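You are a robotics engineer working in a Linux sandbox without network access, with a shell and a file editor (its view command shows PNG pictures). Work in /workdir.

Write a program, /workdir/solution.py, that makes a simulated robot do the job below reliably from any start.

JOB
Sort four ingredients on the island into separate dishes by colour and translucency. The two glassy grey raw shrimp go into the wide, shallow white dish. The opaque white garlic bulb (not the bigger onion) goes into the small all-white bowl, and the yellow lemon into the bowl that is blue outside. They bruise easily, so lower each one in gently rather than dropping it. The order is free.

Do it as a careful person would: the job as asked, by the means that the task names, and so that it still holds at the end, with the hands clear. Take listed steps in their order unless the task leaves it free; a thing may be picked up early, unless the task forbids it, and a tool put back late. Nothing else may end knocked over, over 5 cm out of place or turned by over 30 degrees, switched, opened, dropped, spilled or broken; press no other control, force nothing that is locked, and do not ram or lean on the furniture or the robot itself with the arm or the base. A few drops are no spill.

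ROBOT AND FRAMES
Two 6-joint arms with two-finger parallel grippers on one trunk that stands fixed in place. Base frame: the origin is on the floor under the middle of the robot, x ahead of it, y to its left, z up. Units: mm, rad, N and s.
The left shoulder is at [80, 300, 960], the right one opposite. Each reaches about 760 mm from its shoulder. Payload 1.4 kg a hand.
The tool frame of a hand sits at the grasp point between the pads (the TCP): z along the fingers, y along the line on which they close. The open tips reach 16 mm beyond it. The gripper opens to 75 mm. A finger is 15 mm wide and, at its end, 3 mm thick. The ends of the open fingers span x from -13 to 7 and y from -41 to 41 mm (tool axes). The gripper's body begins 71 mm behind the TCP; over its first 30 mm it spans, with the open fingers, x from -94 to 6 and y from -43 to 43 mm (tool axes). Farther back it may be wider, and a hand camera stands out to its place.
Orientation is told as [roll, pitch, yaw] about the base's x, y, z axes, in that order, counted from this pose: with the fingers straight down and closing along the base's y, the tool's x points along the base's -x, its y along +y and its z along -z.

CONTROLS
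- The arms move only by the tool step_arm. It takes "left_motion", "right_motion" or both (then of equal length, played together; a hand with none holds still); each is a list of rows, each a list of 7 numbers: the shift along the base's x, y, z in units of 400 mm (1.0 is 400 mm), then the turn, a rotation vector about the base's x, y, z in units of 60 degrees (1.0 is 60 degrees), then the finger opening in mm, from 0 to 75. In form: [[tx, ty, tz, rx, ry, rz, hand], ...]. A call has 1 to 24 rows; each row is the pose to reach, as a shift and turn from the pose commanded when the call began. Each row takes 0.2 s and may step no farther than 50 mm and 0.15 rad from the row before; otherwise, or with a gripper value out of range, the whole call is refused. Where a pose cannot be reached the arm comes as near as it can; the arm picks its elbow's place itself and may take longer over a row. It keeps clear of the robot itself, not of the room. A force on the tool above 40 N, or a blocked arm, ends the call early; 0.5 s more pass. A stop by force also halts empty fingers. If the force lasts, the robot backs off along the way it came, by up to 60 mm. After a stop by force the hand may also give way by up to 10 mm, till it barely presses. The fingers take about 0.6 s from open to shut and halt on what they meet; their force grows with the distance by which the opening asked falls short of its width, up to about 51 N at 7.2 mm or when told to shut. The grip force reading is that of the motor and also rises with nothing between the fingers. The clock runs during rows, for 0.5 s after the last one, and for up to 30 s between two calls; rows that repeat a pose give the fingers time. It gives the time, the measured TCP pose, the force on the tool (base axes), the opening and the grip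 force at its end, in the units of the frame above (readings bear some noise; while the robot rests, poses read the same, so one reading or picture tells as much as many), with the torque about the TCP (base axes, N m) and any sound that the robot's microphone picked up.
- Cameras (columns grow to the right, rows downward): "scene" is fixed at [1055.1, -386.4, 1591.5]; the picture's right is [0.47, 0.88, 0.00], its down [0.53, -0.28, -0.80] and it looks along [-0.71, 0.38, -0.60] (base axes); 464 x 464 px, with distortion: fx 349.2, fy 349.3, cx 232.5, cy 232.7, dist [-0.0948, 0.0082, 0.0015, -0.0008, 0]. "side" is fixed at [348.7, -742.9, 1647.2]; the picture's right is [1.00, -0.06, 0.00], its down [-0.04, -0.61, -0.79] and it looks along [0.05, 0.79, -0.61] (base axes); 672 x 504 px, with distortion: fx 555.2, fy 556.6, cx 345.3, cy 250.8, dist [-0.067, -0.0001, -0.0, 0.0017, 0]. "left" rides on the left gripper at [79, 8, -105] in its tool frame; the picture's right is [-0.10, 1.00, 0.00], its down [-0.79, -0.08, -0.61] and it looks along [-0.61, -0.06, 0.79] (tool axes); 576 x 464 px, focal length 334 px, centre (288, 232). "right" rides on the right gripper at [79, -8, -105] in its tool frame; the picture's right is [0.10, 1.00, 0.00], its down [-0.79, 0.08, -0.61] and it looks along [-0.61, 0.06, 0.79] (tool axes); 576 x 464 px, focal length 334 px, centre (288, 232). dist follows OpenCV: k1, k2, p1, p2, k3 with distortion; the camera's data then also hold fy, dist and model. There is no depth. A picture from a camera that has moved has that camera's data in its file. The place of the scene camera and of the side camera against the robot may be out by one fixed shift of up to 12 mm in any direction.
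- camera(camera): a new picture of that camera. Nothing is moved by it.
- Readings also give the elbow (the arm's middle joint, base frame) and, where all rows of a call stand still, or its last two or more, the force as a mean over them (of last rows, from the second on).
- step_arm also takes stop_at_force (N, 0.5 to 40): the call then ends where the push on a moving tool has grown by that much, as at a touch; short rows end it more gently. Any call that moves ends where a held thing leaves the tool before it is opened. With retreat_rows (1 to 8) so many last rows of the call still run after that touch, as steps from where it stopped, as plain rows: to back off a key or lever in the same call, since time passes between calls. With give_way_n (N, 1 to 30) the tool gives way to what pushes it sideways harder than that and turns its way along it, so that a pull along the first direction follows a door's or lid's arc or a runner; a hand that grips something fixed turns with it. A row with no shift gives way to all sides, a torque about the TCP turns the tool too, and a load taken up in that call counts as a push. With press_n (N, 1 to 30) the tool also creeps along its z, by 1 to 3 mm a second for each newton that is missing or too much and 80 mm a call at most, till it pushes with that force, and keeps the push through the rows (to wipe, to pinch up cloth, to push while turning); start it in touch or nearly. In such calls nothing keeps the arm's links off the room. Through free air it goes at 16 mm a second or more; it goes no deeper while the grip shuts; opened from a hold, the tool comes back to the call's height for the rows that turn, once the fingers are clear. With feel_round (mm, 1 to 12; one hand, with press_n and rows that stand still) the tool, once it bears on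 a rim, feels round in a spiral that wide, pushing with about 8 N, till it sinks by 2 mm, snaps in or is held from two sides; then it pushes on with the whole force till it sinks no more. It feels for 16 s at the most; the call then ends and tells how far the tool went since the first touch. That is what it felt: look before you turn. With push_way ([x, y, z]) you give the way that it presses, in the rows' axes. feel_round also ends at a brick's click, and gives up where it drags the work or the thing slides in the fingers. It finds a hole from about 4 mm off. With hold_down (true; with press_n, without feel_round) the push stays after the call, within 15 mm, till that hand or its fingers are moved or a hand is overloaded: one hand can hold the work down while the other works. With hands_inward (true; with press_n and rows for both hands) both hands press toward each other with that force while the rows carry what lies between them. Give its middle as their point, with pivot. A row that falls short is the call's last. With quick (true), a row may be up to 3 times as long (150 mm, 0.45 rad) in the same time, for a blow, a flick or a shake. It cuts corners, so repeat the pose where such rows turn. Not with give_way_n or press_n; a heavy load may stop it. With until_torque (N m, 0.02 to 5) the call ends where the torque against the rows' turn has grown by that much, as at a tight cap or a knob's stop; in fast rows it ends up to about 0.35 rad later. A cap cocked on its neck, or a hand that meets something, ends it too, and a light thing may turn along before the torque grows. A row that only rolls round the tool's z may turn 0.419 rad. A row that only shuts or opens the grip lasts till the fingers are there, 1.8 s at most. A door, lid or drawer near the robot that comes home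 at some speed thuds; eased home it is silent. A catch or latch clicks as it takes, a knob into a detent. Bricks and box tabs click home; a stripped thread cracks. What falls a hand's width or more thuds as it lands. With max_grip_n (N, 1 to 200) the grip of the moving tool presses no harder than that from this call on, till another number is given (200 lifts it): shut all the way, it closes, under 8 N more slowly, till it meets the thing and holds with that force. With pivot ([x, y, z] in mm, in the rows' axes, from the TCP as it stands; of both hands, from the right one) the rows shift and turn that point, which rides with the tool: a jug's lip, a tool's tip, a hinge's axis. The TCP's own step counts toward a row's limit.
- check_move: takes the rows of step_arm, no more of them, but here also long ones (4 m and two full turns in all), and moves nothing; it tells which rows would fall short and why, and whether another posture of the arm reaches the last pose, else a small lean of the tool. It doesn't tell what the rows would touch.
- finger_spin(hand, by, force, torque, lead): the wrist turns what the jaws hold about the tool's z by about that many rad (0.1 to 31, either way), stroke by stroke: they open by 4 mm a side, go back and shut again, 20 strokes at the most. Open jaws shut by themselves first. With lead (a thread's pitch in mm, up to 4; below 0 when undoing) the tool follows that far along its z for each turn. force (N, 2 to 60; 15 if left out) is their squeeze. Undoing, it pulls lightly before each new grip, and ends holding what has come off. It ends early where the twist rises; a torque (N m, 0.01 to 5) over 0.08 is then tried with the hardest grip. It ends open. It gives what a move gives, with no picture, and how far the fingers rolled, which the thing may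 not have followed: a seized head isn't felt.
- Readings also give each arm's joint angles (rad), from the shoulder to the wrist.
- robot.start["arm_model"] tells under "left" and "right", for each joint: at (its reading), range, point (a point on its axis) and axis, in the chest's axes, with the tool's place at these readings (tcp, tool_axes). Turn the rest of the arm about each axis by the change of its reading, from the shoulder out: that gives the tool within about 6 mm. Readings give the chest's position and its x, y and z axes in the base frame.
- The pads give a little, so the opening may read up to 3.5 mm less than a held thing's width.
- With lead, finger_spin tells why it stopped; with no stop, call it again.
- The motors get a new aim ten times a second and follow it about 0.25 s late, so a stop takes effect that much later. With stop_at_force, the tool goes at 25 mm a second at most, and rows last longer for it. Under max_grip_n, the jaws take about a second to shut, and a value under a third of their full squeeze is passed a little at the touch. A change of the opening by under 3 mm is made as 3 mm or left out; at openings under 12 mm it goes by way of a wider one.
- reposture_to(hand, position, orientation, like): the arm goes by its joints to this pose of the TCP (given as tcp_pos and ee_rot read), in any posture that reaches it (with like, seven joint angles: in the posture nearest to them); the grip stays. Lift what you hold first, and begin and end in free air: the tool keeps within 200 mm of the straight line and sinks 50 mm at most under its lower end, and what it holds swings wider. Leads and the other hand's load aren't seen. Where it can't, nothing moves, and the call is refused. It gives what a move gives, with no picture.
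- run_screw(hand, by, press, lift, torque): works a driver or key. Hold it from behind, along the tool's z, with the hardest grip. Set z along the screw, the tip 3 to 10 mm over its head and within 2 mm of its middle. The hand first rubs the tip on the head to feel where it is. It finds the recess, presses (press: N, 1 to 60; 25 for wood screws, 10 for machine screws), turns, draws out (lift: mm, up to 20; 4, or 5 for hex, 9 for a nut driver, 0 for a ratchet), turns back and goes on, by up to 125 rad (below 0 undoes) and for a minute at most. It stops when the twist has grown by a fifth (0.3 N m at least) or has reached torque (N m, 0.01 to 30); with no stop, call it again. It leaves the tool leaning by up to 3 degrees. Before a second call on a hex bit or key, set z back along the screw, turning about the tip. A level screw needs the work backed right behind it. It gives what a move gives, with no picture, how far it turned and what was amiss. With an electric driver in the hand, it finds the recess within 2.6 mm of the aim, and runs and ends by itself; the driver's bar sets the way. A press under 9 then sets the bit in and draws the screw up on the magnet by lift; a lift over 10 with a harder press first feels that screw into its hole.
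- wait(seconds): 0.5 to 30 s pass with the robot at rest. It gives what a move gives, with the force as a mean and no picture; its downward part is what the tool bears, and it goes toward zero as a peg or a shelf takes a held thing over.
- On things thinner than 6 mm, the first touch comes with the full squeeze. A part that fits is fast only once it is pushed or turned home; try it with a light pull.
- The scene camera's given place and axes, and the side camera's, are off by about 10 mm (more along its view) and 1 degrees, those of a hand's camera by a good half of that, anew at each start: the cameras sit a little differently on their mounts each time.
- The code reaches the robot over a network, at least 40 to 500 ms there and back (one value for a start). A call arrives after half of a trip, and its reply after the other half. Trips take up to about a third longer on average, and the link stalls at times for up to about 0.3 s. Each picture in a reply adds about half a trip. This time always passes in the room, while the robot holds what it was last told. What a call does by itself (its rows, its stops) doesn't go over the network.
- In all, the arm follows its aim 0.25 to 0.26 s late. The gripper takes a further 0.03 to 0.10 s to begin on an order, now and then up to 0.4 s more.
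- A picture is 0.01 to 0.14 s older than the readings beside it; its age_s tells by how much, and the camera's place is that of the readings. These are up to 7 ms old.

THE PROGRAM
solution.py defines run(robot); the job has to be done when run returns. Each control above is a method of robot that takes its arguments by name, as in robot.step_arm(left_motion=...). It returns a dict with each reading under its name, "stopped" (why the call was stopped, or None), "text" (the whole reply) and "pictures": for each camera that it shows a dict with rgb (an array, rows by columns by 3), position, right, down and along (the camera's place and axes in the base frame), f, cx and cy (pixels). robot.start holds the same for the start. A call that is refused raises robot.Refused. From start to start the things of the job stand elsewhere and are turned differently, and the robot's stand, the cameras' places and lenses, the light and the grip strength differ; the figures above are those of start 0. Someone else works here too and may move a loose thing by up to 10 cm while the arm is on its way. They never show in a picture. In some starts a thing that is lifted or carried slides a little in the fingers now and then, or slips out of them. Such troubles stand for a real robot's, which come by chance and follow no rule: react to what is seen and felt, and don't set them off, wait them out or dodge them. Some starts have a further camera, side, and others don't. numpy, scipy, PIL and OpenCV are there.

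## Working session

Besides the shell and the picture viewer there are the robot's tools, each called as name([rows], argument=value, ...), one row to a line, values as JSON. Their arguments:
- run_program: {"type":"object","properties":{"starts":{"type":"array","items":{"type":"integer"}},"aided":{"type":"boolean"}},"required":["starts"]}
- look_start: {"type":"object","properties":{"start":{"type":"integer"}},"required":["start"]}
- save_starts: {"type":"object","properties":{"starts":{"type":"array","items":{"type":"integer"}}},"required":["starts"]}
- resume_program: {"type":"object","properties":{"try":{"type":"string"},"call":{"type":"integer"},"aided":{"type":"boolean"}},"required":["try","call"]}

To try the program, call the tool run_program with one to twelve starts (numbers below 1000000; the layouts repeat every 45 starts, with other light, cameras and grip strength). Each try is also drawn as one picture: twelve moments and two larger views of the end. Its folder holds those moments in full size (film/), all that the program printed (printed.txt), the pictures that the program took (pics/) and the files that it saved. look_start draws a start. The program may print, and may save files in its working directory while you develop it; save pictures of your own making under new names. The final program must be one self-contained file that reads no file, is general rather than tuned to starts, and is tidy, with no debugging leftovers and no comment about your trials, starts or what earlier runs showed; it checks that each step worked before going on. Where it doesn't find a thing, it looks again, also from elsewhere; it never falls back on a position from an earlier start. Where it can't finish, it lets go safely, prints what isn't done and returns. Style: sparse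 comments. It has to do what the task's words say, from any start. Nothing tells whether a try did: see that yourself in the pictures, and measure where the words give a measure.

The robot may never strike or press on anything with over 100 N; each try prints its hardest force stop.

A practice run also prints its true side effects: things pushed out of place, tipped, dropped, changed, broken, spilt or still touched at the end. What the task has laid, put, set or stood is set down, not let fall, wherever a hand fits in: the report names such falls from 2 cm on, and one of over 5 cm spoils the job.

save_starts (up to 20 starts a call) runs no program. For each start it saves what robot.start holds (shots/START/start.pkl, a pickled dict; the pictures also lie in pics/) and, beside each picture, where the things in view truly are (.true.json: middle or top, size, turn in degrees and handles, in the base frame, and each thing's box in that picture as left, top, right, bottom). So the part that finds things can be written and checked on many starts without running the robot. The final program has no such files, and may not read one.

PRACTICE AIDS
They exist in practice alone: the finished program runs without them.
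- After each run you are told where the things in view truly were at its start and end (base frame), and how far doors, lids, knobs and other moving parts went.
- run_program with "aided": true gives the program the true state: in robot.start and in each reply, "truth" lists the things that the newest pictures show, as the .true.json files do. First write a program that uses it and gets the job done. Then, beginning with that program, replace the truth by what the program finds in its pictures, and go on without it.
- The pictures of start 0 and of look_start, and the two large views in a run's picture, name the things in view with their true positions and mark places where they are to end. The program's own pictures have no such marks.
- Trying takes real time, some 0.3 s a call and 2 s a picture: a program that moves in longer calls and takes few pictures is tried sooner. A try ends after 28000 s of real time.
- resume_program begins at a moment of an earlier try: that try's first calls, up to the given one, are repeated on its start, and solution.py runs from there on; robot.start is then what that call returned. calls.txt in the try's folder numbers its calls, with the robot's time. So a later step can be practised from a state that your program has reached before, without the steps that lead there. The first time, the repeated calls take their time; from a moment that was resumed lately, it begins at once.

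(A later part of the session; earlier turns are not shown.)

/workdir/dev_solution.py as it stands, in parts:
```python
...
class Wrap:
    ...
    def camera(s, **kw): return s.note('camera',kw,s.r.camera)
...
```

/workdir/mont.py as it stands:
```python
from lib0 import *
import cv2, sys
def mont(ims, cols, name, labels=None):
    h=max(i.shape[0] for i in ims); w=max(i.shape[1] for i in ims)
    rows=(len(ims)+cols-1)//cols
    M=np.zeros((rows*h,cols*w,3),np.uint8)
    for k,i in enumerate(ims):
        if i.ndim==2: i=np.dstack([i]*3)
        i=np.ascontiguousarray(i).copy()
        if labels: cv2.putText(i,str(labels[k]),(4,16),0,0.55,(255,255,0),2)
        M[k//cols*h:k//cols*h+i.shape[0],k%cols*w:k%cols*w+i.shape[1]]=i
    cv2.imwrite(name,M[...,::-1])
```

run_program(starts=[110,111,112,113,114,115,116,117,118,119])

```text
start 110: the program ran to its end; ended at 278 s after 122 calls; force stops 0; side effects: none; picture: runs/031_start110/film.png
truly, at the start (base frame, mm): garlic bulb middle [402.0, -485.0, 936.0], turned 51.0 degrees; cereal bowl middle [599.0, -350.0, 944.0], turned 52.0 degrees; lemon middle [406.0, 274.0, 938.0], turned 56.0 degrees; cereal bowl middle [679.0, 151.0, 944.0], turned -154.0 degrees; peeled shrimp middle [371.0, -313.0, 916.0], turned 42.0 degrees; shrimp dish middle [535.0, -93.0, 932.0], turned 1.0 degrees; peeled shrimp middle [478.0, 180.0, 916.0], turned -48.0 degrees; lid middle [490.0, -580.0, 1004.0], turned 90.0 degrees; oregano jar middle [490.0, -580.0, 960.0], turned 90.0 degrees; lid middle [460.0, -650.0, 1004.0], turned 90.0 degrees; paprika jar middle [460.0, -650.0, 960.0], turned 90.0 degrees; salt shaker middle [480.0, -720.0, 954.0], turned 90.0 degrees; bamboo chopping board middle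 [621.0, 472.0, 915.0], turned 93.0 degrees; pepper mill middle [430.0, -800.0, 1000.0], turned 90.0 degrees
truly, at the end (base frame, mm): garlic bulb middle [606.0, -350.0, 944.0], turned 76.0 degrees; cereal bowl middle [599.0, -350.0, 944.0], turned 52.0 degrees; lemon middle [698.0, 141.0, 950.0], turned -10.0 degrees; cereal bowl middle [679.0, 151.0, 944.0], turned -154.0 degrees; peeled shrimp middle [539.0, -136.0, 921.0], turned 96.0 degrees; shrimp dish middle [535.0, -93.0, 932.0], turned 2.0 degrees; peeled shrimp middle [499.0, -52.0, 921.0], turned -11.0 degrees; lid middle [490.0, -580.0, 1004.0], turned 90.0 degrees; oregano jar middle [490.0, -580.0, 960.0], turned 90.0 degrees; lid middle [460.0, -650.0, 1004.0], turned 90.0 degrees; paprika jar middle [460.0, -650.0, 960.0], turned 90.0 degrees; bamboo chopping board middle [621.0, 472.0, 915.0], turned 93.0 degrees
truly, parts that move: kitchen timer's dial turns from 0 (shut) to 355 (open) degrees: 0 at the start, 0 to 0 on the way, 0 at the end; heat dial turns from 0 (shut) to 180 (open) degrees: 0 at the start, 0 to 0 on the way, 0 at the end

start 111: the program ran to its end; ended at 284 s after 126 calls; force stops 0; side effects: none; picture: runs/031_start111/film.png
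truly, at the start (base frame, mm): garlic bulb middle [373.0, -220.0, 936.0], turned -71.0 degrees; cereal bowl middle [626.0, -304.0, 944.0], turned 66.0 degrees; lemon middle [450.0, 163.0, 938.0], turned 92.0 degrees; cereal bowl middle [710.0, 200.0, 944.0], turned -24.0 degrees; peeled shrimp middle [475.0, -218.0, 916.0], turned 22.0 degrees; shrimp dish middle [556.0, -44.0, 932.0], turned -90.0 degrees; peeled shrimp middle [373.0, 100.0, 916.0], turned -16.0 degrees; lid middle [490.0, -530.0, 1004.0], turned 90.0 degrees; lid middle [460.0, -600.0, 1004.0], turned 90.0 degrees; oregano jar middle [490.0, -530.0, 960.0], turned 90.0 degrees; paprika jar middle [460.0, -600.0, 960.0], turned 90.0 degrees; salt shaker middle [480.0, -670.0, 954.0], turned 90.0 degrees; pepper mill middle [430.0, -750.0, 1000.0], turned 90.0 degrees; bamboo chopping board middle [621.0, 522.0, 915.0], turned 93.0 degrees; hot sauce bottle middle [450.0, -850.0, 1001.0], turned 90.0 degrees; lid middle [450.0, -850.0, 1087.0], turned 90.0 degrees
truly, at the end (base frame, mm): garlic bulb middle [639.0, -303.0, 945.0], turned -87.0 degrees; cereal bowl middle [626.0, -304.0, 944.0], turned 66.0 degrees; lemon middle [725.0, 192.0, 948.0], turned 158.0 degrees; cereal bowl middle [710.0, 200.0, 944.0], turned -24.0 degrees; peeled shrimp middle [542.0, -87.0, 921.0], turned 78.0 degrees; shrimp dish middle [556.0, -44.0, 932.0], turned -90.0 degrees; peeled shrimp middle [519.0, -7.0, 921.0], turned 29.0 degrees; lid middle [490.0, -530.0, 1004.0], turned 90.0 degrees; oregano jar middle [490.0, -530.0, 960.0], turned 90.0 degrees; lid middle [460.0, -600.0, 1004.0], turned 90.0 degrees; paprika jar middle [460.0, -600.0, 960.0], turned 90.0 degrees; salt shaker middle [480.0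, -670.0, 954.0], turned 90.0 degrees; bamboo chopping board middle [621.0, 522.0, 915.0], turned 93.0 degrees
truly, parts that move: kitchen timer's dial turns from 0 (shut) to 355 (open) degrees: 0 at the start, 0 to 0 on the way, 0 at the end; heat dial turns from 0 (shut) to 180 (open) degrees: 0 at the start, 0 to 0 on the way, 0 at the end

start 112: the program ran to its end; ended at 247 s after 122 calls; force stops 0; side effects: none; picture: runs/031_start112/film.png
truly, at the start (base frame, mm): garlic bulb middle [496.0, -395.0, 936.0], turned -70.0 degrees; cereal bowl middle [596.0, -267.0, 944.0], turned 179.0 degrees; lemon middle [394.0, 297.0, 938.0], turned -173.0 degrees; cereal bowl middle [683.0, 217.0, 944.0], turned -177.0 degrees; peeled shrimp middle [359.0, -204.0, 916.0], turned 133.0 degrees; shrimp dish middle [555.0, -60.0, 932.0], turned -91.0 degrees; peeled shrimp middle [519.0, 279.0, 916.0], turned -166.0 degrees; lid middle [460.0, -550.0, 1004.0], turned 90.0 degrees; paprika jar middle [460.0, -550.0, 960.0], turned 90.0 degrees; lid middle [490.0, -480.0, 1004.0], turned 90.0 degrees; oregano jar middle [490.0, -480.0, 960.0], turned 90.0 degrees; salt shaker middle [480.0, -620.0, 954.0], turned 90.0 degrees; pepper mill middle [430.0, -700.0, 1000.0], turned 90.0 degrees; hot sauce bottle middle [450.0, -800.0, 1001.0], turned 90.0 degrees; bamboo chopping board middle [621.0, 572.0, 915.0], turned 93.0 degrees
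truly, at the end (base frame, mm): garlic bulb middle [599.0, -265.0, 944.0], turned -6.0 degrees; cereal bowl middle [596.0, -267.0, 944.0], turned 179.0 degrees; lemon middle [700.0, 209.0, 950.0], turned 173.0 degrees; cereal bowl middle [683.0, 217.0, 944.0], turned -177.0 degrees; peeled shrimp middle [533.0, -105.0, 921.0], turned 102.0 degrees; shrimp dish middle [555.0, -60.0, 932.0], turned -91.0 degrees; peeled shrimp middle [532.0, -24.0, 921.0], turned 172.0 degrees; lid middle [490.0, -480.0, 1004.0], turned 90.0 degrees; oregano jar middle [490.0, -480.0, 960.0], turned 90.0 degrees; lid middle [460.0, -550.0, 1004.0], turned 90.0 degrees; paprika jar middle [460.0, -550.0, 960.0], turned 90.0 degrees; salt shaker middle [480.0, -620.0, 954.0], turned 90.0 degrees; pepper mill middle [430.0, -700.0, 1000.0], turned 90.0 degrees
truly, parts that move: kitchen timer's dial turns from 0 (shut) to 355 (open) degrees: 0 at the start, 0 to 0 on the way, 0 at the end; heat dial turns from 0 (shut) to 180 (open) degrees: 0 at the start, 0 to 0 on the way, 0 at the end

start 113: the program ran to its end; ended at 239 s after 124 calls; force stops 0; side effects: none; picture: runs/031_start113/film.png
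truly, at the start (base frame, mm): garlic bulb middle [422.0, -142.0, 936.0], turned 164.0 degrees; cereal bowl middle [684.0, -144.0, 944.0], turned 17.0 degrees; lemon middle [427.0, 555.0, 938.0], turned 119.0 degrees; cereal bowl middle [669.0, 359.0, 944.0], turned 2.0 degrees; peeled shrimp middle [504.0, -113.0, 916.0], turned -78.0 degrees; shrimp dish middle [520.0, 150.0, 932.0], turned 180.0 degrees; peeled shrimp middle [493.0, 459.0, 916.0], turned -39.0 degrees; paprika jar middle [510.0, -400.0, 960.0], turned 90.0 degrees; oregano jar middle [540.0, -330.0, 960.0], turned 90.0 degrees; lid middle [510.0, -400.0, 1004.0], turned 90.0 degrees; lid middle [540.0, -330.0, 1004.0], turned 90.0 degrees; salt shaker middle [530.0, -470.0, 954.0], turned 90.0 degrees; pepper mill middle [480.0, -550.0, 1000.0], turned 90.0 degrees; hot sauce bottle middle [500.0, -650.0, 1001.0], turned 90.0 degrees; lid middle [500.0, -650.0, 1087.0], turned 90.0 degrees
truly, at the end (base frame, mm): garlic bulb middle [704.0, -138.0, 947.0], turned 146.0 degrees; cereal bowl middle [684.0, -144.0, 944.0], turned 17.0 degrees; lemon middle [681.0, 360.0, 947.0], turned 4.0 degrees; cereal bowl middle [669.0, 359.0, 944.0], turned 2.0 degrees; peeled shrimp middle [504.0, 111.0, 921.0], turned -102.0 degrees; shrimp dish middle [520.0, 150.0, 932.0], turned 180.0 degrees; peeled shrimp middle [523.0, 189.0, 921.0], turned -143.0 degrees; lid middle [510.0, -400.0, 1004.0], turned 90.0 degrees; paprika jar middle [510.0, -400.0, 960.0], turned 90.0 degrees; lid middle [540.0, -330.0, 1004.0], turned 90.0 degrees; oregano jar middle [540.0, -330.0, 960.0], turned 90.0 degrees; pepper mill middle [480.0, -550.0, 1000.0], turned 90.0 degrees; salt shaker middle [530.0, -470.0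, 954.0], turned 90.0 degrees; lid middle [500.0, -650.0, 1087.0], turned 90.0 degrees; hot sauce bottle middle [500.0, -650.0, 1001.0], turned 90.0 degrees
truly, parts that move: kitchen timer's dial turns from 0 (shut) to 355 (open) degrees: 0 at the start, 0 to 0 on the way, 0 at the end; heat dial turns from 0 (shut) to 180 (open) degrees: 0 at the start, 0 to 0 on the way, 0 at the end

start 114: the program ran to its end; ended at 283 s after 131 calls; force stops 0; side effects: none; picture: runs/031_start114/film.png
truly, at the start (base frame, mm): garlic bulb middle [430.0, -457.0, 936.0], turned -79.0 degrees; cereal bowl middle [664.0, -430.0, 944.0], turned 165.0 degrees; lemon middle [417.0, 209.0, 938.0], turned -64.0 degrees; cereal bowl middle [684.0, 81.0, 944.0], turned -95.0 degrees; peeled shrimp middle [495.0, -381.0, 916.0], turned -149.0 degrees; shrimp dish middle [552.0, -136.0, 932.0], turned 85.0 degrees; peeled shrimp middle [563.0, 81.0, 916.0], turned 151.0 degrees; paprika jar middle [510.0, -700.0, 960.0], turned 90.0 degrees; oregano jar middle [540.0, -630.0, 960.0], turned 90.0 degrees; lid middle [510.0, -700.0, 1004.0], turned 90.0 degrees; lid middle [540.0, -630.0, 1004.0], turned 90.0 degrees; salt shaker middle [530.0, -770.0, 954.0], turned 90.0 degrees; pepper mill middle [480.0, -850.0, 1000.0], turned 90.0 degrees; bamboo chopping board middle [671.0, 422.0, 915.0], turned 93.0 degrees; hot sauce bottle middle [500.0, -950.0, 1001.0], turned 90.0 degrees
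truly, at the end (base frame, mm): garlic bulb middle [684.0, -431.0, 949.0], turned -105.0 degrees; cereal bowl middle [664.0, -430.0, 944.0], turned 165.0 degrees; lemon middle [699.0, 72.0, 949.0], turned -25.0 degrees; cereal bowl middle [684.0, 81.0, 944.0], turned -95.0 degrees; peeled shrimp middle [535.0, -177.0, 921.0], turned -110.0 degrees; shrimp dish middle [552.0, -136.0, 932.0], turned 85.0 degrees; peeled shrimp middle [527.0, -98.0, 921.0], turned 144.0 degrees; lid middle [540.0, -630.0, 1004.0], turned 90.0 degrees; oregano jar middle [540.0, -630.0, 960.0], turned 90.0 degrees; lid middle [510.0, -700.0, 1004.0], turned 90.0 degrees; bamboo chopping board middle [671.0, 422.0, 915.0], turned 93.0 degrees
truly, parts that move: kitchen timer's dial turns from 0 (shut) to 355 (open) degrees: 0 at the start, 0 to 0 on the way, 0 at the end; heat dial turns from 0 (shut) to 180 (open) degrees: 0 at the start, 0 to 0 on the way, 0 at the end

start 115: the program ran to its end; ended at 287 s after 149 calls; force stops 0; side effects: none; picture: runs/031_start115/film.png
truly, at the start (base frame, mm): garlic bulb middle [427.0, -228.0, 936.0], turned -8.0 degrees; cereal bowl middle [666.0, -270.0, 944.0], turned -161.0 degrees; lemon middle [443.0, 325.0, 938.0], turned -169.0 degrees; cereal bowl middle [632.0, 286.0, 944.0], turned 91.0 degrees; peeled shrimp middle [521.0, -293.0, 916.0], turned -88.0 degrees; shrimp dish middle [520.0, 0.0, 932.0], turned 180.0 degrees; peeled shrimp middle [544.0, 172.0, 916.0], turned 101.0 degrees; oregano jar middle [540.0, -480.0, 960.0], turned 90.0 degrees; lid middle [540.0, -480.0, 1004.0], turned 90.0 degrees; paprika jar middle [510.0, -550.0, 960.0], turned 90.0 degrees; lid middle [510.0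, -550.0, 1004.0], turned 90.0 degrees; salt shaker middle [530.0, -620.0, 954.0], turned 90.0 degrees; pepper mill middle [480.0, -700.0, 1000.0], turned 90.0 degrees
truly, at the end (base frame, mm): garlic bulb middle [688.0, -269.0, 948.0], turned -22.0 degrees; cereal bowl middle [666.0, -270.0, 944.0], turned -162.0 degrees; lemon middle [637.0, 285.0, 946.0], turned -178.0 degrees; cereal bowl middle [632.0, 286.0, 944.0], turned 91.0 degrees; peeled shrimp middle [506.0, -41.0, 921.0], turned -116.0 degrees; shrimp dish middle [520.0, 0.0, 932.0], turned 180.0 degrees; peeled shrimp middle [500.0, 38.0, 921.0], turned 34.0 degrees; lid middle [540.0, -480.0, 1004.0], turned 90.0 degrees; lid middle [510.0, -550.0, 1004.0], turned 90.0 degrees; oregano jar middle [540.0, -480.0, 960.0], turned 90.0 degrees; paprika jar middle [510.0, -550.0, 960.0], turned 90.0 degrees; salt shaker middle [530.0, -620.0, 954.0], turned 90.0 degrees; pepper mill middle [480.0, -700.0, 1000.0], turned 90.0 degrees
truly, parts that move: kitchen timer's dial turns from 0 (shut) to 355 (open) degrees: 0 at the start, 0 to 0 on the way, 0 at the end; heat dial turns from 0 (shut) to 180 (open) degrees: 0 at the start, 0 to 0 on the way, 0 at the end

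start 116: the program ran to its end; ended at 221 s after 123 calls; force stops 0; side effects: none; picture: runs/031_start116/film.png
truly, at the start (base frame, mm): garlic bulb middle [505.0, -466.0, 936.0], turned 94.0 degrees; cereal bowl middle [646.0, -343.0, 944.0], turned -90.0 degrees; lemon middle [389.0, 278.0, 938.0], turned -89.0 degrees; cereal bowl middle [617.0, 104.0, 944.0], turned -177.0 degrees; peeled shrimp middle [490.0, -287.0, 916.0], turned -103.0 degrees; shrimp dish middle [470.0, -100.0, 932.0], turned 180.0 degrees; peeled shrimp middle [370.0, 197.0, 916.0], turned 3.0 degrees; lid middle [490.0, -580.0, 1004.0], turned 90.0 degrees; oregano jar middle [490.0, -580.0, 960.0], turned 90.0 degrees; lid middle [460.0, -650.0, 1004.0], turned 90.0 degrees; paprika jar middle [460.0, -650.0, 960.0], turned 90.0 degrees; salt shaker middle [480.0, -720.0, 954.0], turned 90.0 degrees; bamboo chopping board middle [621.0, 472.0, 915.0], turned 93.0 degrees; pepper mill middle [430.0, -800.0, 1000.0], turned 90.0 degrees
truly, at the end (base frame, mm): garlic bulb middle [660.0, -343.0, 945.0], turned 104.0 degrees; cereal bowl middle [646.0, -343.0, 944.0], turned -90.0 degrees; lemon middle [628.0, 96.0, 947.0], turned -15.0 degrees; cereal bowl middle [617.0, 104.0, 944.0], turned -177.0 degrees; peeled shrimp middle [471.0, -139.0, 921.0], turned -99.0 degrees; shrimp dish middle [470.0, -100.0, 932.0], turned -180.0 degrees; peeled shrimp middle [451.0, -44.0, 921.0], turned 13.0 degrees; lid middle [490.0, -580.0, 1004.0], turned 90.0 degrees; oregano jar middle [490.0, -580.0, 960.0], turned 90.0 degrees; lid middle [460.0, -650.0, 1004.0], turned 90.0 degrees; paprika jar middle [460.0, -650.0, 960.0], turned 90.0 degrees; bamboo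 chopping board middle [621.0, 472.0, 915.0], turned 93.0 degrees
truly, parts that move: kitchen timer's dial turns from 0 (shut) to 355 (open) degrees: 0 at the start, 0 to 0 on the way, 0 at the end; heat dial turns from 0 (shut) to 180 (open) degrees: 0 at the start, 0 to 0 on the way, 0 at the end

start 117: the program ran to its end; ended at 228 s after 126 calls; force stops 0; side effects: none; picture: runs/031_start117/film.png
truly, at the start (base frame, mm): garlic bulb middle [442.0, -448.0, 936.0], turned 121.0 degrees; cereal bowl middle [607.0, -338.0, 944.0], turned -144.0 degrees; lemon middle [401.0, 225.0, 938.0], turned -147.0 degrees; cereal bowl middle [675.0, 125.0, 944.0], turned -89.0 degrees; peeled shrimp middle [387.0, -270.0, 916.0], turned 111.0 degrees; shrimp dish middle [470.0, -100.0, 932.0], turned 180.0 degrees; peeled shrimp middle [469.0, 53.0, 916.0], turned -25.0 degrees; lid middle [490.0, -580.0, 1004.0], turned 90.0 degrees; oregano jar middle [490.0, -580.0, 960.0], turned 90.0 degrees; lid middle [460.0, -650.0, 1004.0], turned 90.0 degrees; paprika jar middle [460.0, -650.0, 960.0], turned 90.0 degrees; salt shaker middle [480.0, -720.0, 954.0], turned 90.0 degrees; bamboo chopping board middle [621.0, 472.0, 915.0], turned 93.0 degrees; pepper mill middle [430.0, -800.0, 1000.0], turned 90.0 degrees
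truly, at the end (base frame, mm): garlic bulb middle [614.0, -337.0, 944.0], turned 131.0 degrees; cereal bowl middle [607.0, -338.0, 944.0], turned -144.0 degrees; lemon middle [693.0, 115.0, 950.0], turned 167.0 degrees; cereal bowl middle [675.0, 125.0, 944.0], turned -89.0 degrees; peeled shrimp middle [473.0, -143.0, 921.0], turned 98.0 degrees; shrimp dish middle [470.0, -100.0, 932.0], turned -180.0 degrees; peeled shrimp middle [450.0, -61.0, 921.0], turned 26.0 degrees; lid middle [490.0, -580.0, 1004.0], turned 90.0 degrees; oregano jar middle [490.0, -580.0, 960.0], turned 90.0 degrees; lid middle [460.0, -650.0, 1004.0], turned 90.0 degrees; paprika jar middle [460.0, -650.0, 960.0], turned 90.0 degrees; bamboo chopping board middle [621.0, 472.0, 915.0], turned 93.0 degrees
truly, parts that move: heat dial turns from 0 (shut) to 180 (open) degrees: 0 at the start, 0 to 0 on the way, 0 at the end; kitchen timer's dial turns from 0 (shut) to 355 (open) degrees: 0 at the start, 0 to 0 on the way, 0 at the end

start 118: the program ran to its end; ended at 278 s after 126 calls; force stops 0; side effects: none; picture: runs/031_start118/film.png
truly, at the start (base frame, mm): garlic bulb middle [522.0, -352.0, 936.0], turned -76.0 degrees; cereal bowl middle [672.0, -232.0, 944.0], turned -39.0 degrees; lemon middle [470.0, 484.0, 938.0], turned 106.0 degrees; cereal bowl middle [775.0, 227.0, 944.0], turned -82.0 degrees; peeled shrimp middle [498.0, -110.0, 916.0], turned -129.0 degrees; shrimp dish middle [520.0, 50.0, 932.0], turned 180.0 degrees; peeled shrimp middle [520.0, 246.0, 916.0], turned -39.0 degrees; paprika jar middle [510.0, -500.0, 960.0], turned 90.0 degrees; lid middle [510.0, -500.0, 1004.0], turned 90.0 degrees; oregano jar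 middle [540.0, -430.0, 960.0], turned 90.0 degrees; salt shaker middle [530.0, -570.0, 954.0], turned 90.0 degrees; lid middle [540.0, -430.0, 1004.0], turned 90.0 degrees; pepper mill middle [480.0, -650.0, 1000.0], turned 90.0 degrees
truly, at the end (base frame, mm): garlic bulb middle [694.0, -227.0, 948.0], turned -11.0 degrees; cereal bowl middle [672.0, -231.0, 944.0], turned -39.0 degrees; lemon middle [781.0, 225.0, 946.0], turned -6.0 degrees; cereal bowl middle [775.0, 227.0, 944.0], turned -82.0 degrees; peeled shrimp middle [502.0, 10.0, 921.0], turned -100.0 degrees; shrimp dish middle [520.0, 50.0, 932.0], turned -180.0 degrees; peeled shrimp middle [524.0, 89.0, 921.0], turned 6.0 degrees; lid middle [540.0, -430.0, 1004.0], turned 90.0 degrees; lid middle [510.0, -500.0, 1004.0], turned 90.0 degrees; oregano jar middle [540.0, -430.0, 960.0], turned 90.0 degrees; paprika jar middle [510.0, -500.0, 960.0], turned 90.0 degrees; salt shaker middle [530.0, -570.0, 954.0], turned 90.0 degrees; pepper mill middle [480.0, -650.0, 1000.0], turned 90.0 degrees
truly, parts that move: kitchen timer's dial turns from 0 (shut) to 355 (open) degrees: 0 at the start, 0 to 0 on the way, 0 at the end; heat dial turns from 0 (shut) to 180 (open) degrees: 0 at the start, 0 to 0 on the way, 0 at the end

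start 119: the program ran to its end; ended at 283 s after 158 calls; force stops 0; side effects: none; picture: runs/031_start119/film.png
truly, at the start (base frame, mm): garlic bulb middle [459.0, -220.0, 936.0], turned 147.0 degrees; cereal bowl middle [661.0, -317.0, 944.0], turned -95.0 degrees; lemon middle [430.0, 381.0, 938.0], turned 50.0 degrees; cereal bowl middle [758.0, 156.0, 944.0], turned 17.0 degrees; peeled shrimp middle [407.0, -305.0, 916.0], turned 108.0 degrees; shrimp dish middle [520.0, 0.0, 932.0], turned 180.0 degrees; peeled shrimp middle [453.0, 156.0, 916.0], turned -133.0 degrees; oregano jar middle [540.0, -480.0, 960.0], turned 90.0 degrees; lid middle [540.0, -480.0, 1004.0], turned 90.0 degrees; paprika jar middle [510.0, -550.0, 960.0], turned 90.0 degrees; lid middle [510.0, -550.0, 1004.0], turned 90.0 degrees; salt shaker middle [530.0, -620.0, 954.0], turned 90.0 degrees; pepper mill middle [480.0, -700.0, 1000.0], turned 90.0 degrees
truly, at the end (base frame, mm): garlic bulb middle [676.0, -317.0, 945.0], turned 131.0 degrees; cereal bowl middle [661.0, -317.0, 944.0], turned -95.0 degrees; lemon middle [765.0, 148.0, 946.0], turned -9.0 degrees; cereal bowl middle [758.0, 156.0, 944.0], turned 17.0 degrees; peeled shrimp middle [508.0, -116.0, 921.0], turned 106.0 degrees; shrimp dish middle [506.0, -71.0, 932.0], turned 179.0 degrees; peeled shrimp middle [486.0, -33.0, 921.0], turned 162.0 degrees; lid middle [540.0, -480.0, 1004.0], turned 90.0 degrees; lid middle [510.0, -550.0, 1004.0], turned 90.0 degrees; oregano jar middle [540.0, -480.0, 960.0], turned 90.0 degrees; paprika jar middle [510.0, -550.0, 960.0], turned 90.0 degrees; salt shaker middle [530.0, -620.0, 954.0], turned 90.0 degrees; pepper mill middle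 [480.0, -700.0, 1000.0], turned 90.0 degrees
truly, parts that move: kitchen timer's dial turns from 0 (shut) to 355 (open) degrees: 0 at the start, 0 to 0 on the way, 0 at the end; heat dial turns from 0 (shut) to 180 (open) degrees: 0 at the start, 0 to 0 on the way, 0 at the end
```

```bash
cd /workdir; for s in 110 111 112 113 114 115 116 117 118 119; do echo -n "$s printed=$(wc -c < runs/031_start$s/printed.txt) "; awk 'NR>32{printf "%s", ($4=="camera"?"C":".")}' runs/031_start$s/calls.txt; echo; done; cat t_m.py; ls runs/031_start115/pics | grep png | tail -24 | tr '\n' ' '; echo; ls runs/031_start119/pics | grep png | tail -26 | tr '\n' ' '
```

```text
110 printed=0 .C......C..C........C..C..C......C.C.......C..C.C......C..C......C..C.C.......C.C.......C.
111 printed=0 .C.C.....C..C.......C..C..C.......C..C.......C..C.C......C.C.......C..C..C......C...C.......C.
112 printed=0 .C......C..C........C..C..C......C.C.......C.C.C......C..C.......C..C.C......C..C.......C.
113 printed=0 .C..C.......C..C......C..C..C......C..C.......C..C.C......C.C.....C..C.C.......C..C.......C.
114 printed=0 .C..C......C..C......C..C..C......C..C.......C.C..C.C.......C.C.......C..C..C..C.C......C.C......C.
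115 printed=0 .C..C......C...C........C..C..C.......C..C.......C.C..C....C.C....C.C.......C..C............C.C.C........C.C.......C.
116 printed=0 .C.C......C..C.......C..C..C......C..C.......C.C..C......C.C......C..C.C......C..C.......C.
117 printed=0 .C.......C..C.......C..C..C.......C..C.......C.C..C......C..C.......C..C.C.....C.C..C.......C.
118 printed=0 .C.C.C......C.C..C......C..C..C......C..C.......C.C.C......C..C.......C..C.C......C.C.......C.
119 printed=0 .C..C......C..C.......C..C..C......C..C...C........C..C.C........C..C.C........C..C..C.....C.C......C..C..C......C..C.......C.
import sys,glob,cv2,numpy as np
from mont import mont
ims=[];lab=[]
for spec in sys.argv[1:]:
    s,a,b=spec.split(':'); d=sorted(glob.glob('runs/*_start'+s))[-1]
    for f in sorted(glob.glob(d+'/pics/*.png')):
        n=f.split('/')[-1]; i=int(n.split('_')[0])
        if int(a)<=i<=int(b):
            ims.append(cv2.resize(cv2.imread(f)[:300,70:506,::-1],None,fx=.42,fy=.42,interpolation=cv2.INTER_AREA)); lab.append(f'{s}:{i}{n.split("_")[1][0]}')
mont(ims,7,'view/a.png',lab)
041_left.png 044_left.png 053_left.png 058_left.png 069_left.png 073_right.png 077_right.png 087_right.png 090_right.png 100_right.png 102_right.png 106_right.png 112_left.png 114_left.png 120_left.png 123_left.png 132_left.png 136_right.png 151_right.png 153_right.png 156_right.png 166_right.png 168_right.png 177_right.png 
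044_left.png 053_left.png 057_left.png 067_left.png 071_right.png 075_right.png 084_right.png 088_right.png 092_right.png 103_right.png 107_left.png 109_left.png 120_left.png 123_right.png 125_right.png 136_right.png 139_left.png 143_left.png 150_left.png 152_left.png 160_left.png 163_right.png 167_right.png 175_right.png 178_right.png 187_right.png 
```

View /workdir/runs/031_start119/film.png

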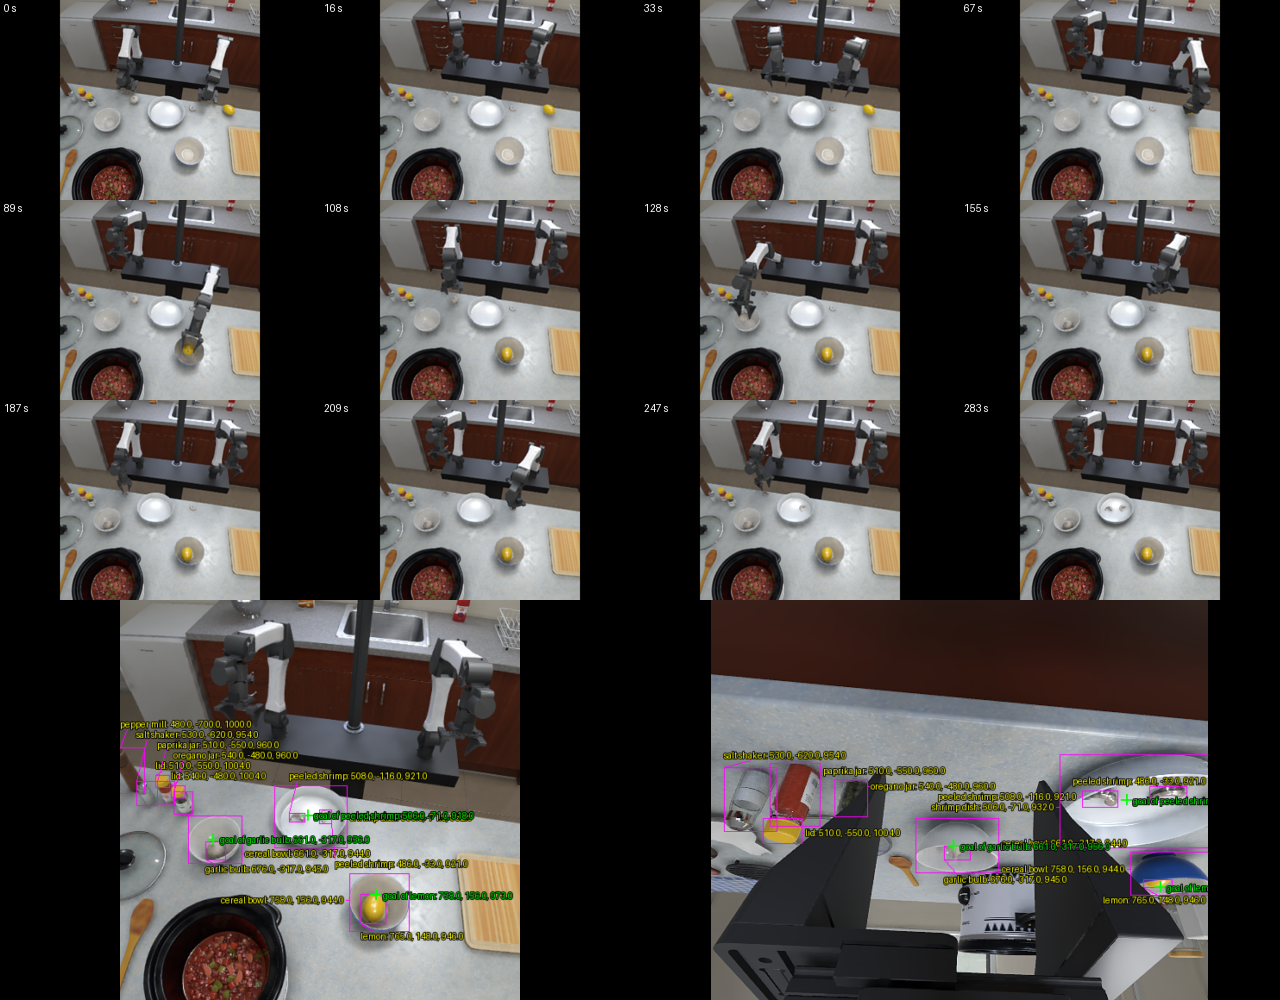

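```bash
cd /workdir; python3 t_m.py 119:103:152 115:106:168; sed -n 86,122p runs/031_start119/calls.txt | tr '\n' ';'; echo; sed -n 86,135p runs/031_start115/calls.txt | tr '\n' ';'; ls runs/031_start119/film
```

```text
86 155.2 s step_arm;87 155.2 s camera;88 158.9 s step_arm;89 159.0 s camera;90 162.1 s step_arm;91 163.3 s step_arm;92 164.5 s step_arm;93 166.9 s step_arm;94 169.3 s step_arm;95 170.7 s step_arm;96 172.9 s step_arm;97 175.3 s step_arm;98 175.4 s camera;99 179.0 s step_arm;100 181.2 s step_arm;101 181.2 s camera;102 184.4 s step_arm;103 184.4 s camera;104 187.5 s step_arm;105 188.7 s step_arm;106 189.8 s step_arm;107 192.4 s step_arm;108 194.3 s step_arm;109 195.6 s step_arm;110 197.8 s step_arm;111 199.9 s step_arm;112 199.9 s camera;113 202.4 s step_arm;114 205.6 s step_arm;115 205.7 s camera;116 208.2 s step_arm;117 209.4 s step_arm;118 209.5 s camera;119 212.7 s step_arm;120 213.8 s step_arm;121 216.4 s step_arm;122 218.5 s step_arm;
86 152.4 s step_arm;87 152.4 s camera;88 156.8 s step_arm;89 158.8 s step_arm;90 162.4 s step_arm;91 166.2 s step_arm;92 166.2 s camera;93 169.1 s step_arm;94 169.1 s camera;95 172.2 s step_arm;96 174.6 s step_arm;97 176.4 s step_arm;98 179.8 s step_arm;99 179.9 s camera;100 182.7 s step_arm;101 182.7 s camera;102 186.1 s step_arm;103 187.3 s step_arm;104 188.4 s step_arm;105 191.1 s step_arm;106 193.2 s step_arm;107 194.8 s step_arm;108 197.0 s step_arm;109 197.1 s camera;110 205.9 s step_arm;111 209.0 s step_arm;112 209.0 s camera;113 220.6 s step_arm;114 222.5 s step_arm;115 225.7 s step_arm;116 226.9 s step_arm;117 228.0 s step_arm;118 229.2 s step_arm;119 230.4 s step_arm;120 231.5 s step_arm;121 236.9 s step_arm;122 239.9 s step_arm;123 241.6 s step_arm;124 244.1 s step_arm;125 244.1 s camera;126 247.3 s step_arm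;127 247.3 s camera;128 250.2 s step_arm;129 250.3 s camera;130 253.3 s step_arm;131 254.5 s step_arm;132 255.7 s step_arm;133 256.8 s step_arm;134 258.0 s step_arm;135 260.3 s step_arm;00_0s.png
01_16s.png
02_33s.png
03_67s.png
04_89s.png
05_108s.png
06_128s.png
07_155s.png
08_187s.png
09_209s.png
10_247s.png
11_283s.png
```

View /workdir/view/a.png

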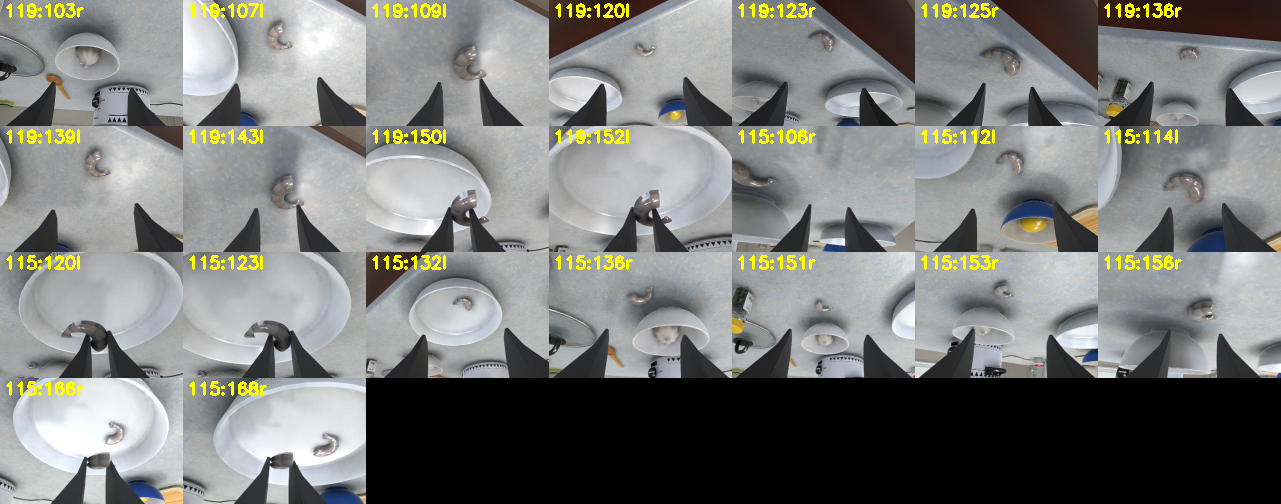

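```bash
cd /workdir; cat > solution.py <<'E'
def run(robot):
    s = robot.start
    for h in ('left', 'right'):
        print({k: s[k] for k in s if k.startswith(h + '_') and 'joint' not in k and 'elbow' not in k and 'torque' not in k})
        robot.camera(camera=h)
    print(s.get('stopped'))
E
```

```text
(no output)
```

resume_program(try="031_start119", call=93)

```text
start 119: the program ran to its end; ended at 167 s after 2 calls; force stops 0; side effects: shrimp is still touched; picture: runs/032_start119/film.png
truly, at the start (base frame, mm): garlic bulb middle [459.0, -220.0, 936.0], turned 147.0 degrees; cereal bowl middle [661.0, -317.0, 944.0], turned -95.0 degrees; lemon middle [430.0, 381.0, 938.0], turned 50.0 degrees; cereal bowl middle [758.0, 156.0, 944.0], turned 17.0 degrees; peeled shrimp middle [407.0, -305.0, 916.0], turned 108.0 degrees; shrimp dish middle [520.0, 0.0, 932.0], turned 180.0 degrees; peeled shrimp middle [453.0, 156.0, 916.0], turned -133.0 degrees; oregano jar middle [540.0, -480.0, 960.0], turned 90.0 degrees; lid middle [540.0, -480.0, 1004.0], turned 90.0 degrees; paprika jar middle [510.0, -550.0, 960.0], turned 90.0 degrees; lid middle [510.0, -550.0, 1004.0], turned 90.0 degrees; salt shaker middle [530.0, -620.0, 954.0], turned 90.0 degrees; pepper mill middle [480.0, -700.0, 1000.0], turned 90.0 degrees
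truly, at the end (base frame, mm): garlic bulb middle [676.0, -317.0, 945.0], turned 131.0 degrees; cereal bowl middle [661.0, -317.0, 944.0], turned -95.0 degrees; lemon middle [765.0, 148.0, 946.0], turned -9.0 degrees; cereal bowl middle [758.0, 156.0, 944.0], turned 17.0 degrees; peeled shrimp middle [407.0, -305.0, 916.0], turned 108.0 degrees; shrimp dish middle [506.0, -71.0, 932.0], turned 179.0 degrees; peeled shrimp middle [454.0, 155.0, 916.0], turned -136.0 degrees; lid middle [540.0, -480.0, 1004.0], turned 90.0 degrees; lid middle [510.0, -550.0, 1004.0], turned 90.0 degrees; oregano jar middle [540.0, -480.0, 960.0], turned 90.0 degrees; paprika jar middle [510.0, -550.0, 960.0], turned 90.0 degrees; salt shaker middle [530.0, -620.0, 954.0], turned 90.0 degrees; pepper mill middle [480.0, -700.0, 1000.0], turned 90.0 degrees
truly, parts that move: kitchen timer's dial turns from 0 (shut) to 355 (open) degrees: 0 at the start, 0 to 0 on the way, 0 at the end
{'left_tcp_pos': [454.6, 140.8, 929.4], 'left_ee_rot': [-0.037, -0.199, 0.39], 'left_ft_force': [-1.6, 0.7, 0.0], 'left_mean force': [-1.75, 0.54, 0.16], 'left_finger_gap': 16.5, 'left_grasp_force': 8.1}
{'right_tcp_pos': [272.2, -344.8, 1083.2], 'right_ee_rot': [-0.019, -0.396, 0.025], 'right_ft_force': [1.9, 0.4, 0.8], 'right_mean force': [1.65, 0.53, 1.65], 'right_finger_gap': 75.0, 'right_grasp_force': 0.1}
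None
```

resume_program(try="031_start119", call=94)

```text
start 119: the program ran to its end; ended at 169 s after 2 calls; force stops 0; side effects: shrimp is still touched; picture: runs/033_start119/film.png
truly, at the start (base frame, mm): garlic bulb middle [459.0, -220.0, 936.0], turned 147.0 degrees; cereal bowl middle [661.0, -317.0, 944.0], turned -95.0 degrees; lemon middle [430.0, 381.0, 938.0], turned 50.0 degrees; cereal bowl middle [758.0, 156.0, 944.0], turned 17.0 degrees; peeled shrimp middle [407.0, -305.0, 916.0], turned 108.0 degrees; shrimp dish middle [520.0, 0.0, 932.0], turned 180.0 degrees; peeled shrimp middle [453.0, 156.0, 916.0], turned -133.0 degrees; oregano jar middle [540.0, -480.0, 960.0], turned 90.0 degrees; lid middle [540.0, -480.0, 1004.0], turned 90.0 degrees; paprika jar middle [510.0, -550.0, 960.0], turned 90.0 degrees; lid middle [510.0, -550.0, 1004.0], turned 90.0 degrees; salt shaker middle [530.0, -620.0, 954.0], turned 90.0 degrees; pepper mill middle [480.0, -700.0, 1000.0], turned 90.0 degrees
truly, at the end (base frame, mm): garlic bulb middle [676.0, -317.0, 945.0], turned 131.0 degrees; cereal bowl middle [661.0, -317.0, 944.0], turned -95.0 degrees; lemon middle [765.0, 148.0, 946.0], turned -9.0 degrees; cereal bowl middle [758.0, 156.0, 944.0], turned 17.0 degrees; peeled shrimp middle [407.0, -305.0, 916.0], turned 108.0 degrees; shrimp dish middle [506.0, -71.0, 932.0], turned 179.0 degrees; peeled shrimp middle [451.0, 156.0, 946.0], turned -136.0 degrees; lid middle [540.0, -480.0, 1004.0], turned 90.0 degrees; lid middle [510.0, -550.0, 1004.0], turned 90.0 degrees; oregano jar middle [540.0, -480.0, 960.0], turned 90.0 degrees; paprika jar middle [510.0, -550.0, 960.0], turned 90.0 degrees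; salt shaker middle [530.0, -620.0, 954.0], turned 90.0 degrees; pepper mill middle [480.0, -700.0, 1000.0], turned 90.0 degrees
{'left_tcp_pos': [451.7, 140.8, 959.3], 'left_ee_rot': [-0.033, -0.196, 0.388], 'left_ft_force': [-3.9, 2.2, -2.4], 'left_finger_gap': 16.5, 'left_grasp_force': 8.0}
{'right_tcp_pos': [272.2, -344.8, 1083.3], 'right_ee_rot': [-0.019, -0.396, 0.025], 'right_ft_force': [1.8, 0.3, 1.8], 'right_finger_gap': 75.0, 'right_grasp_force': 0.0}
None
```

resume_program(try="031_start119", call=108)

```text
start 119: the program ran to its end; ended at 194 s after 2 calls; force stops 0; side effects: shrimp is still touched; picture: runs/034_start119/film.png
truly, at the start (base frame, mm): garlic bulb middle [459.0, -220.0, 936.0], turned 147.0 degrees; cereal bowl middle [661.0, -317.0, 944.0], turned -95.0 degrees; lemon middle [430.0, 381.0, 938.0], turned 50.0 degrees; cereal bowl middle [758.0, 156.0, 944.0], turned 17.0 degrees; peeled shrimp middle [407.0, -305.0, 916.0], turned 108.0 degrees; shrimp dish middle [520.0, 0.0, 932.0], turned 180.0 degrees; peeled shrimp middle [453.0, 156.0, 916.0], turned -133.0 degrees; oregano jar middle [540.0, -480.0, 960.0], turned 90.0 degrees; lid middle [540.0, -480.0, 1004.0], turned 90.0 degrees; paprika jar middle [510.0, -550.0, 960.0], turned 90.0 degrees; lid middle [510.0, -550.0, 1004.0], turned 90.0 degrees; salt shaker middle [530.0, -620.0, 954.0], turned 90.0 degrees; pepper mill middle [480.0, -700.0, 1000.0], turned 90.0 degrees
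truly, at the end (base frame, mm): garlic bulb middle [676.0, -317.0, 945.0], turned 131.0 degrees; cereal bowl middle [661.0, -317.0, 944.0], turned -95.0 degrees; lemon middle [765.0, 148.0, 946.0], turned -9.0 degrees; cereal bowl middle [758.0, 156.0, 944.0], turned 17.0 degrees; peeled shrimp middle [399.0, -306.0, 941.0], turned 104.0 degrees; shrimp dish middle [506.0, -71.0, 932.0], turned 179.0 degrees; peeled shrimp middle [450.0, 156.0, 916.0], turned -135.0 degrees; oregano jar middle [540.0, -480.0, 960.0], turned 90.0 degrees; lid middle [540.0, -480.0, 1004.0], turned 90.0 degrees; paprika jar middle [510.0, -550.0, 960.0], turned 90.0 degrees; lid middle [510.0, -550.0, 1004.0], turned 90.0 degrees; salt shaker middle [530.0, -620.0, 954.0], turned 90.0 degrees; pepper mill middle [480.0, -700.0, 1000.0], turned 90.0 degrees
{'left_tcp_pos': [273.0, 337.6, 1088.1], 'left_ee_rot': [0.012, -0.433, -0.001], 'left_ft_force': [1.4, -0.5, 1.7], 'left_finger_gap': 75.0, 'left_grasp_force': 0.0}
{'right_tcp_pos': [394.3, -296.2, 955.9], 'right_ee_rot': [-0.012, -0.518, 0.578], 'right_ft_force': [2.0, 0.5, -0.3], 'right_finger_gap': 16.2, 'right_grasp_force': 5.8}
None
```

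```bash
cd /workdir; cp final_v5.py solution.py; ls runs | tail -4; grep -n "def holds_load" -A8 src/*.py
```

```text
031_start119
032_start119
033_start119
034_start119
src/p3_arm.py:155:    def holds_load(self):
src/p3_arm.py-156-        return self.held is not None and self.gap > RECIPES[self.held.kind].widths[0] and self.squeeze > 1.5
src/p3_arm.py-157-
src/p3_arm.py-158-    def release_opening(self):
src/p3_arm.py-159-        return min(75.0, self.gap + (12 if self.held.kind == "shrimp" else 9))
src/p3_arm.py-160-
src/p3_arm.py-161-    def bearing(self, pos):
src/p3_arm.py-162-        offset = pos[..., :2] - self.chain.points[0, :2]
src/p3_arm.py-163-        return np.arctan2(offset[..., 1], offset[..., 0])
```

```bash
cd /workdir; cat > solution.py <<'E'
def run(robot):
    s = robot.start
    print(s['text'])
E
sed -n 60,175p src/p3_arm.py
```

```text
def distance_from(obstacle, points):
    if isinstance(obstacle, Vessel):
        tables = WALL_DISTANCES[obstacle.kind]
        cells = tuple(np.clip(cell + 0.5, 0, len(tables[0]) - 1).astype(int)
                      for cell in (np.linalg.norm(points[..., :2] - obstacle.xy, axis=-1), points[..., 2] - COUNTER))
        return np.maximum(*(table[cells].min(axis=-1) for table in tables))
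    offset = points - obstacle.pos
    if obstacle.kind == "jar lid":
        return np.maximum(np.linalg.norm(offset[..., :2], axis=-1) - 25, offset[..., 2] - 12).min(axis=-1)
    shape = SHAPES[obstacle.kind]
    radii = np.max(np.abs(shape.middles) + shape.radii, axis=0) + 3
    return (np.linalg.norm(offset @ obstacle.rot / radii, axis=-1).min(axis=-1) - 1) * radii.min()


def clearance(points, obstacles):
    """The least distance from each set of points to the dishes and things."""
    return np.min([np.full(points.shape[:-2], 200.0), *(distance_from(other, points) for other in obstacles)], axis=0)


def placed_at(pos, rot, points):
    return pos[..., None, :] + points @ inverse(rot)


def headroom(points):
    return points[..., 2].min(axis=-1) - COUNTER


# ---------------------------------------------------------------- the arms

class Setback(Exception):
    """A step did not work and has to be tried anew."""


class Arm:
    """One arm. Poses are the true ones, as far as the atlas has calibrated them."""

    def __init__(self, start, hand, atlas):
        self.hand, self.atlas = hand, atlas
        self.chain = Chain(start["arm_model"][hand], np.array(start["chest position"]))
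        self.read(start)
        self.sent, self.opening, self.held = self.q, 75.0, None
        tcp, rot, _, _ = self.chain.forward(self.q)
        camera = camera_of(start["pictures"][hand])
        self.lens = Camera((camera.pos - tcp) @ rot, rot.T @ camera.rot, camera.focal, camera.centre)
        self.tip_shift = np.zeros(3)

    def read(self, reply):
        rot = Rotation.from_euler("xyz", reply[self.hand + "_ee_rot"]).as_matrix() @ DOWN
        q = np.array(reply[self.hand + "_joint angles"])[JOINTS]
        self.q = self.chain.polish(q, np.array(reply[self.hand + "_tcp_pos"]), rot)
        self.gap, self.squeeze = reply[self.hand + "_finger_gap"], reply[self.hand + "_grasp_force"]

    def view(self, picture):
        camera = camera_of(picture)
        rot = camera.rot @ self.lens.rot.T
        self.q = self.chain.polish(self.q, camera.pos - rot @ self.lens.pos, rot)
        return View(np.asarray(picture["rgb"]), self)

    def calibrate_tips(self, views):
        """Finds where the fingertips are against the camera, whose mount differs."""
        pixels = fingertip_pixels(views, self.lens.project(TIPS))
        if pixels is not None:
            fit = least_squares(lambda shift: (self.lens.project(TIPS + shift) - pixels).ravel(), np.zeros(3))
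            if np.linalg.norm(fit.x) < 25 and np.abs(fit.fun).max() < 3:
                self.tip_shift = fit.x
                return
        self.tip_shift = -self.atlas.errors(self.hand)[MOUNT_SHIFT]

    def forward(self, q):
        errors = self.atlas.errors(self.hand)
        tcp, rot, points, axes = self.chain.bent(q, errors)
        mount = turn(errors[MOUNT_TURN])
        offset = self.lens.pos + errors[MOUNT_SHIFT] + mount @ (self.tip_shift - self.lens.pos)
        return tcp + rot @ offset, rot @ mount, points, axes

    @property
    def pose(self):
        return self.forward(self.q)[:2]

    @property
    def trail(self):
        """How far the hand stands above its command."""
        return self.pose[0][2] - self.forward(self.sent)[0][2]

    def pose_in(self, view):
        rot = view.camera.rot @ self.lens.rot.T
        return view.camera.pos + rot @ (self.tip_shift - self.lens.pos), rot

    def sight(self, view):
        return Sight(view, clear_of_gripper(view, *self.pose_in(view)))

    def load_at(self, tcp, rot):
        """The held thing as it stands in the room at that pose of the hand."""
        return Thing(self.held.kind, tcp + rot @ self.held.pos, rot @ self.held.rot)

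    def holds_load(self):
        return self.held is not None and self.gap > RECIPES[self.held.kind].widths[0] and self.squeeze > 1.5

    def release_opening(self):
        return min(75.0, self.gap + (12 if self.held.kind == "shrimp" else 9))

    def bearing(self, pos):
        offset = pos[..., :2] - self.chain.points[0, :2]
        return np.arctan2(offset[..., 1], offset[..., 0])

    def distance(self, pos):
        return np.linalg.norm(pos[:2] - self.chain.points[1, :2])

    def solve(self, pos, rot, spare=0.05):
        """Joint angles for the poses, and which of them are within reach."""
        low, high = self.chain.low + spare, self.chain.high - spare
        q = np.tile([0.0, 0.7, 1.5, 0.6, np.pi / 2, 0.0], (len(pos), 1))
        q[:, 0] = -self.bearing(pos)
        q[:, 5] = np.clip(wrapped(np.arctan2(-rot[:, 0, 1], rot[:, 1, 1]) + q[:, 0]), low[5], high[5])
        busy = np.arange(len(pos))
        for _ in range(25):
```

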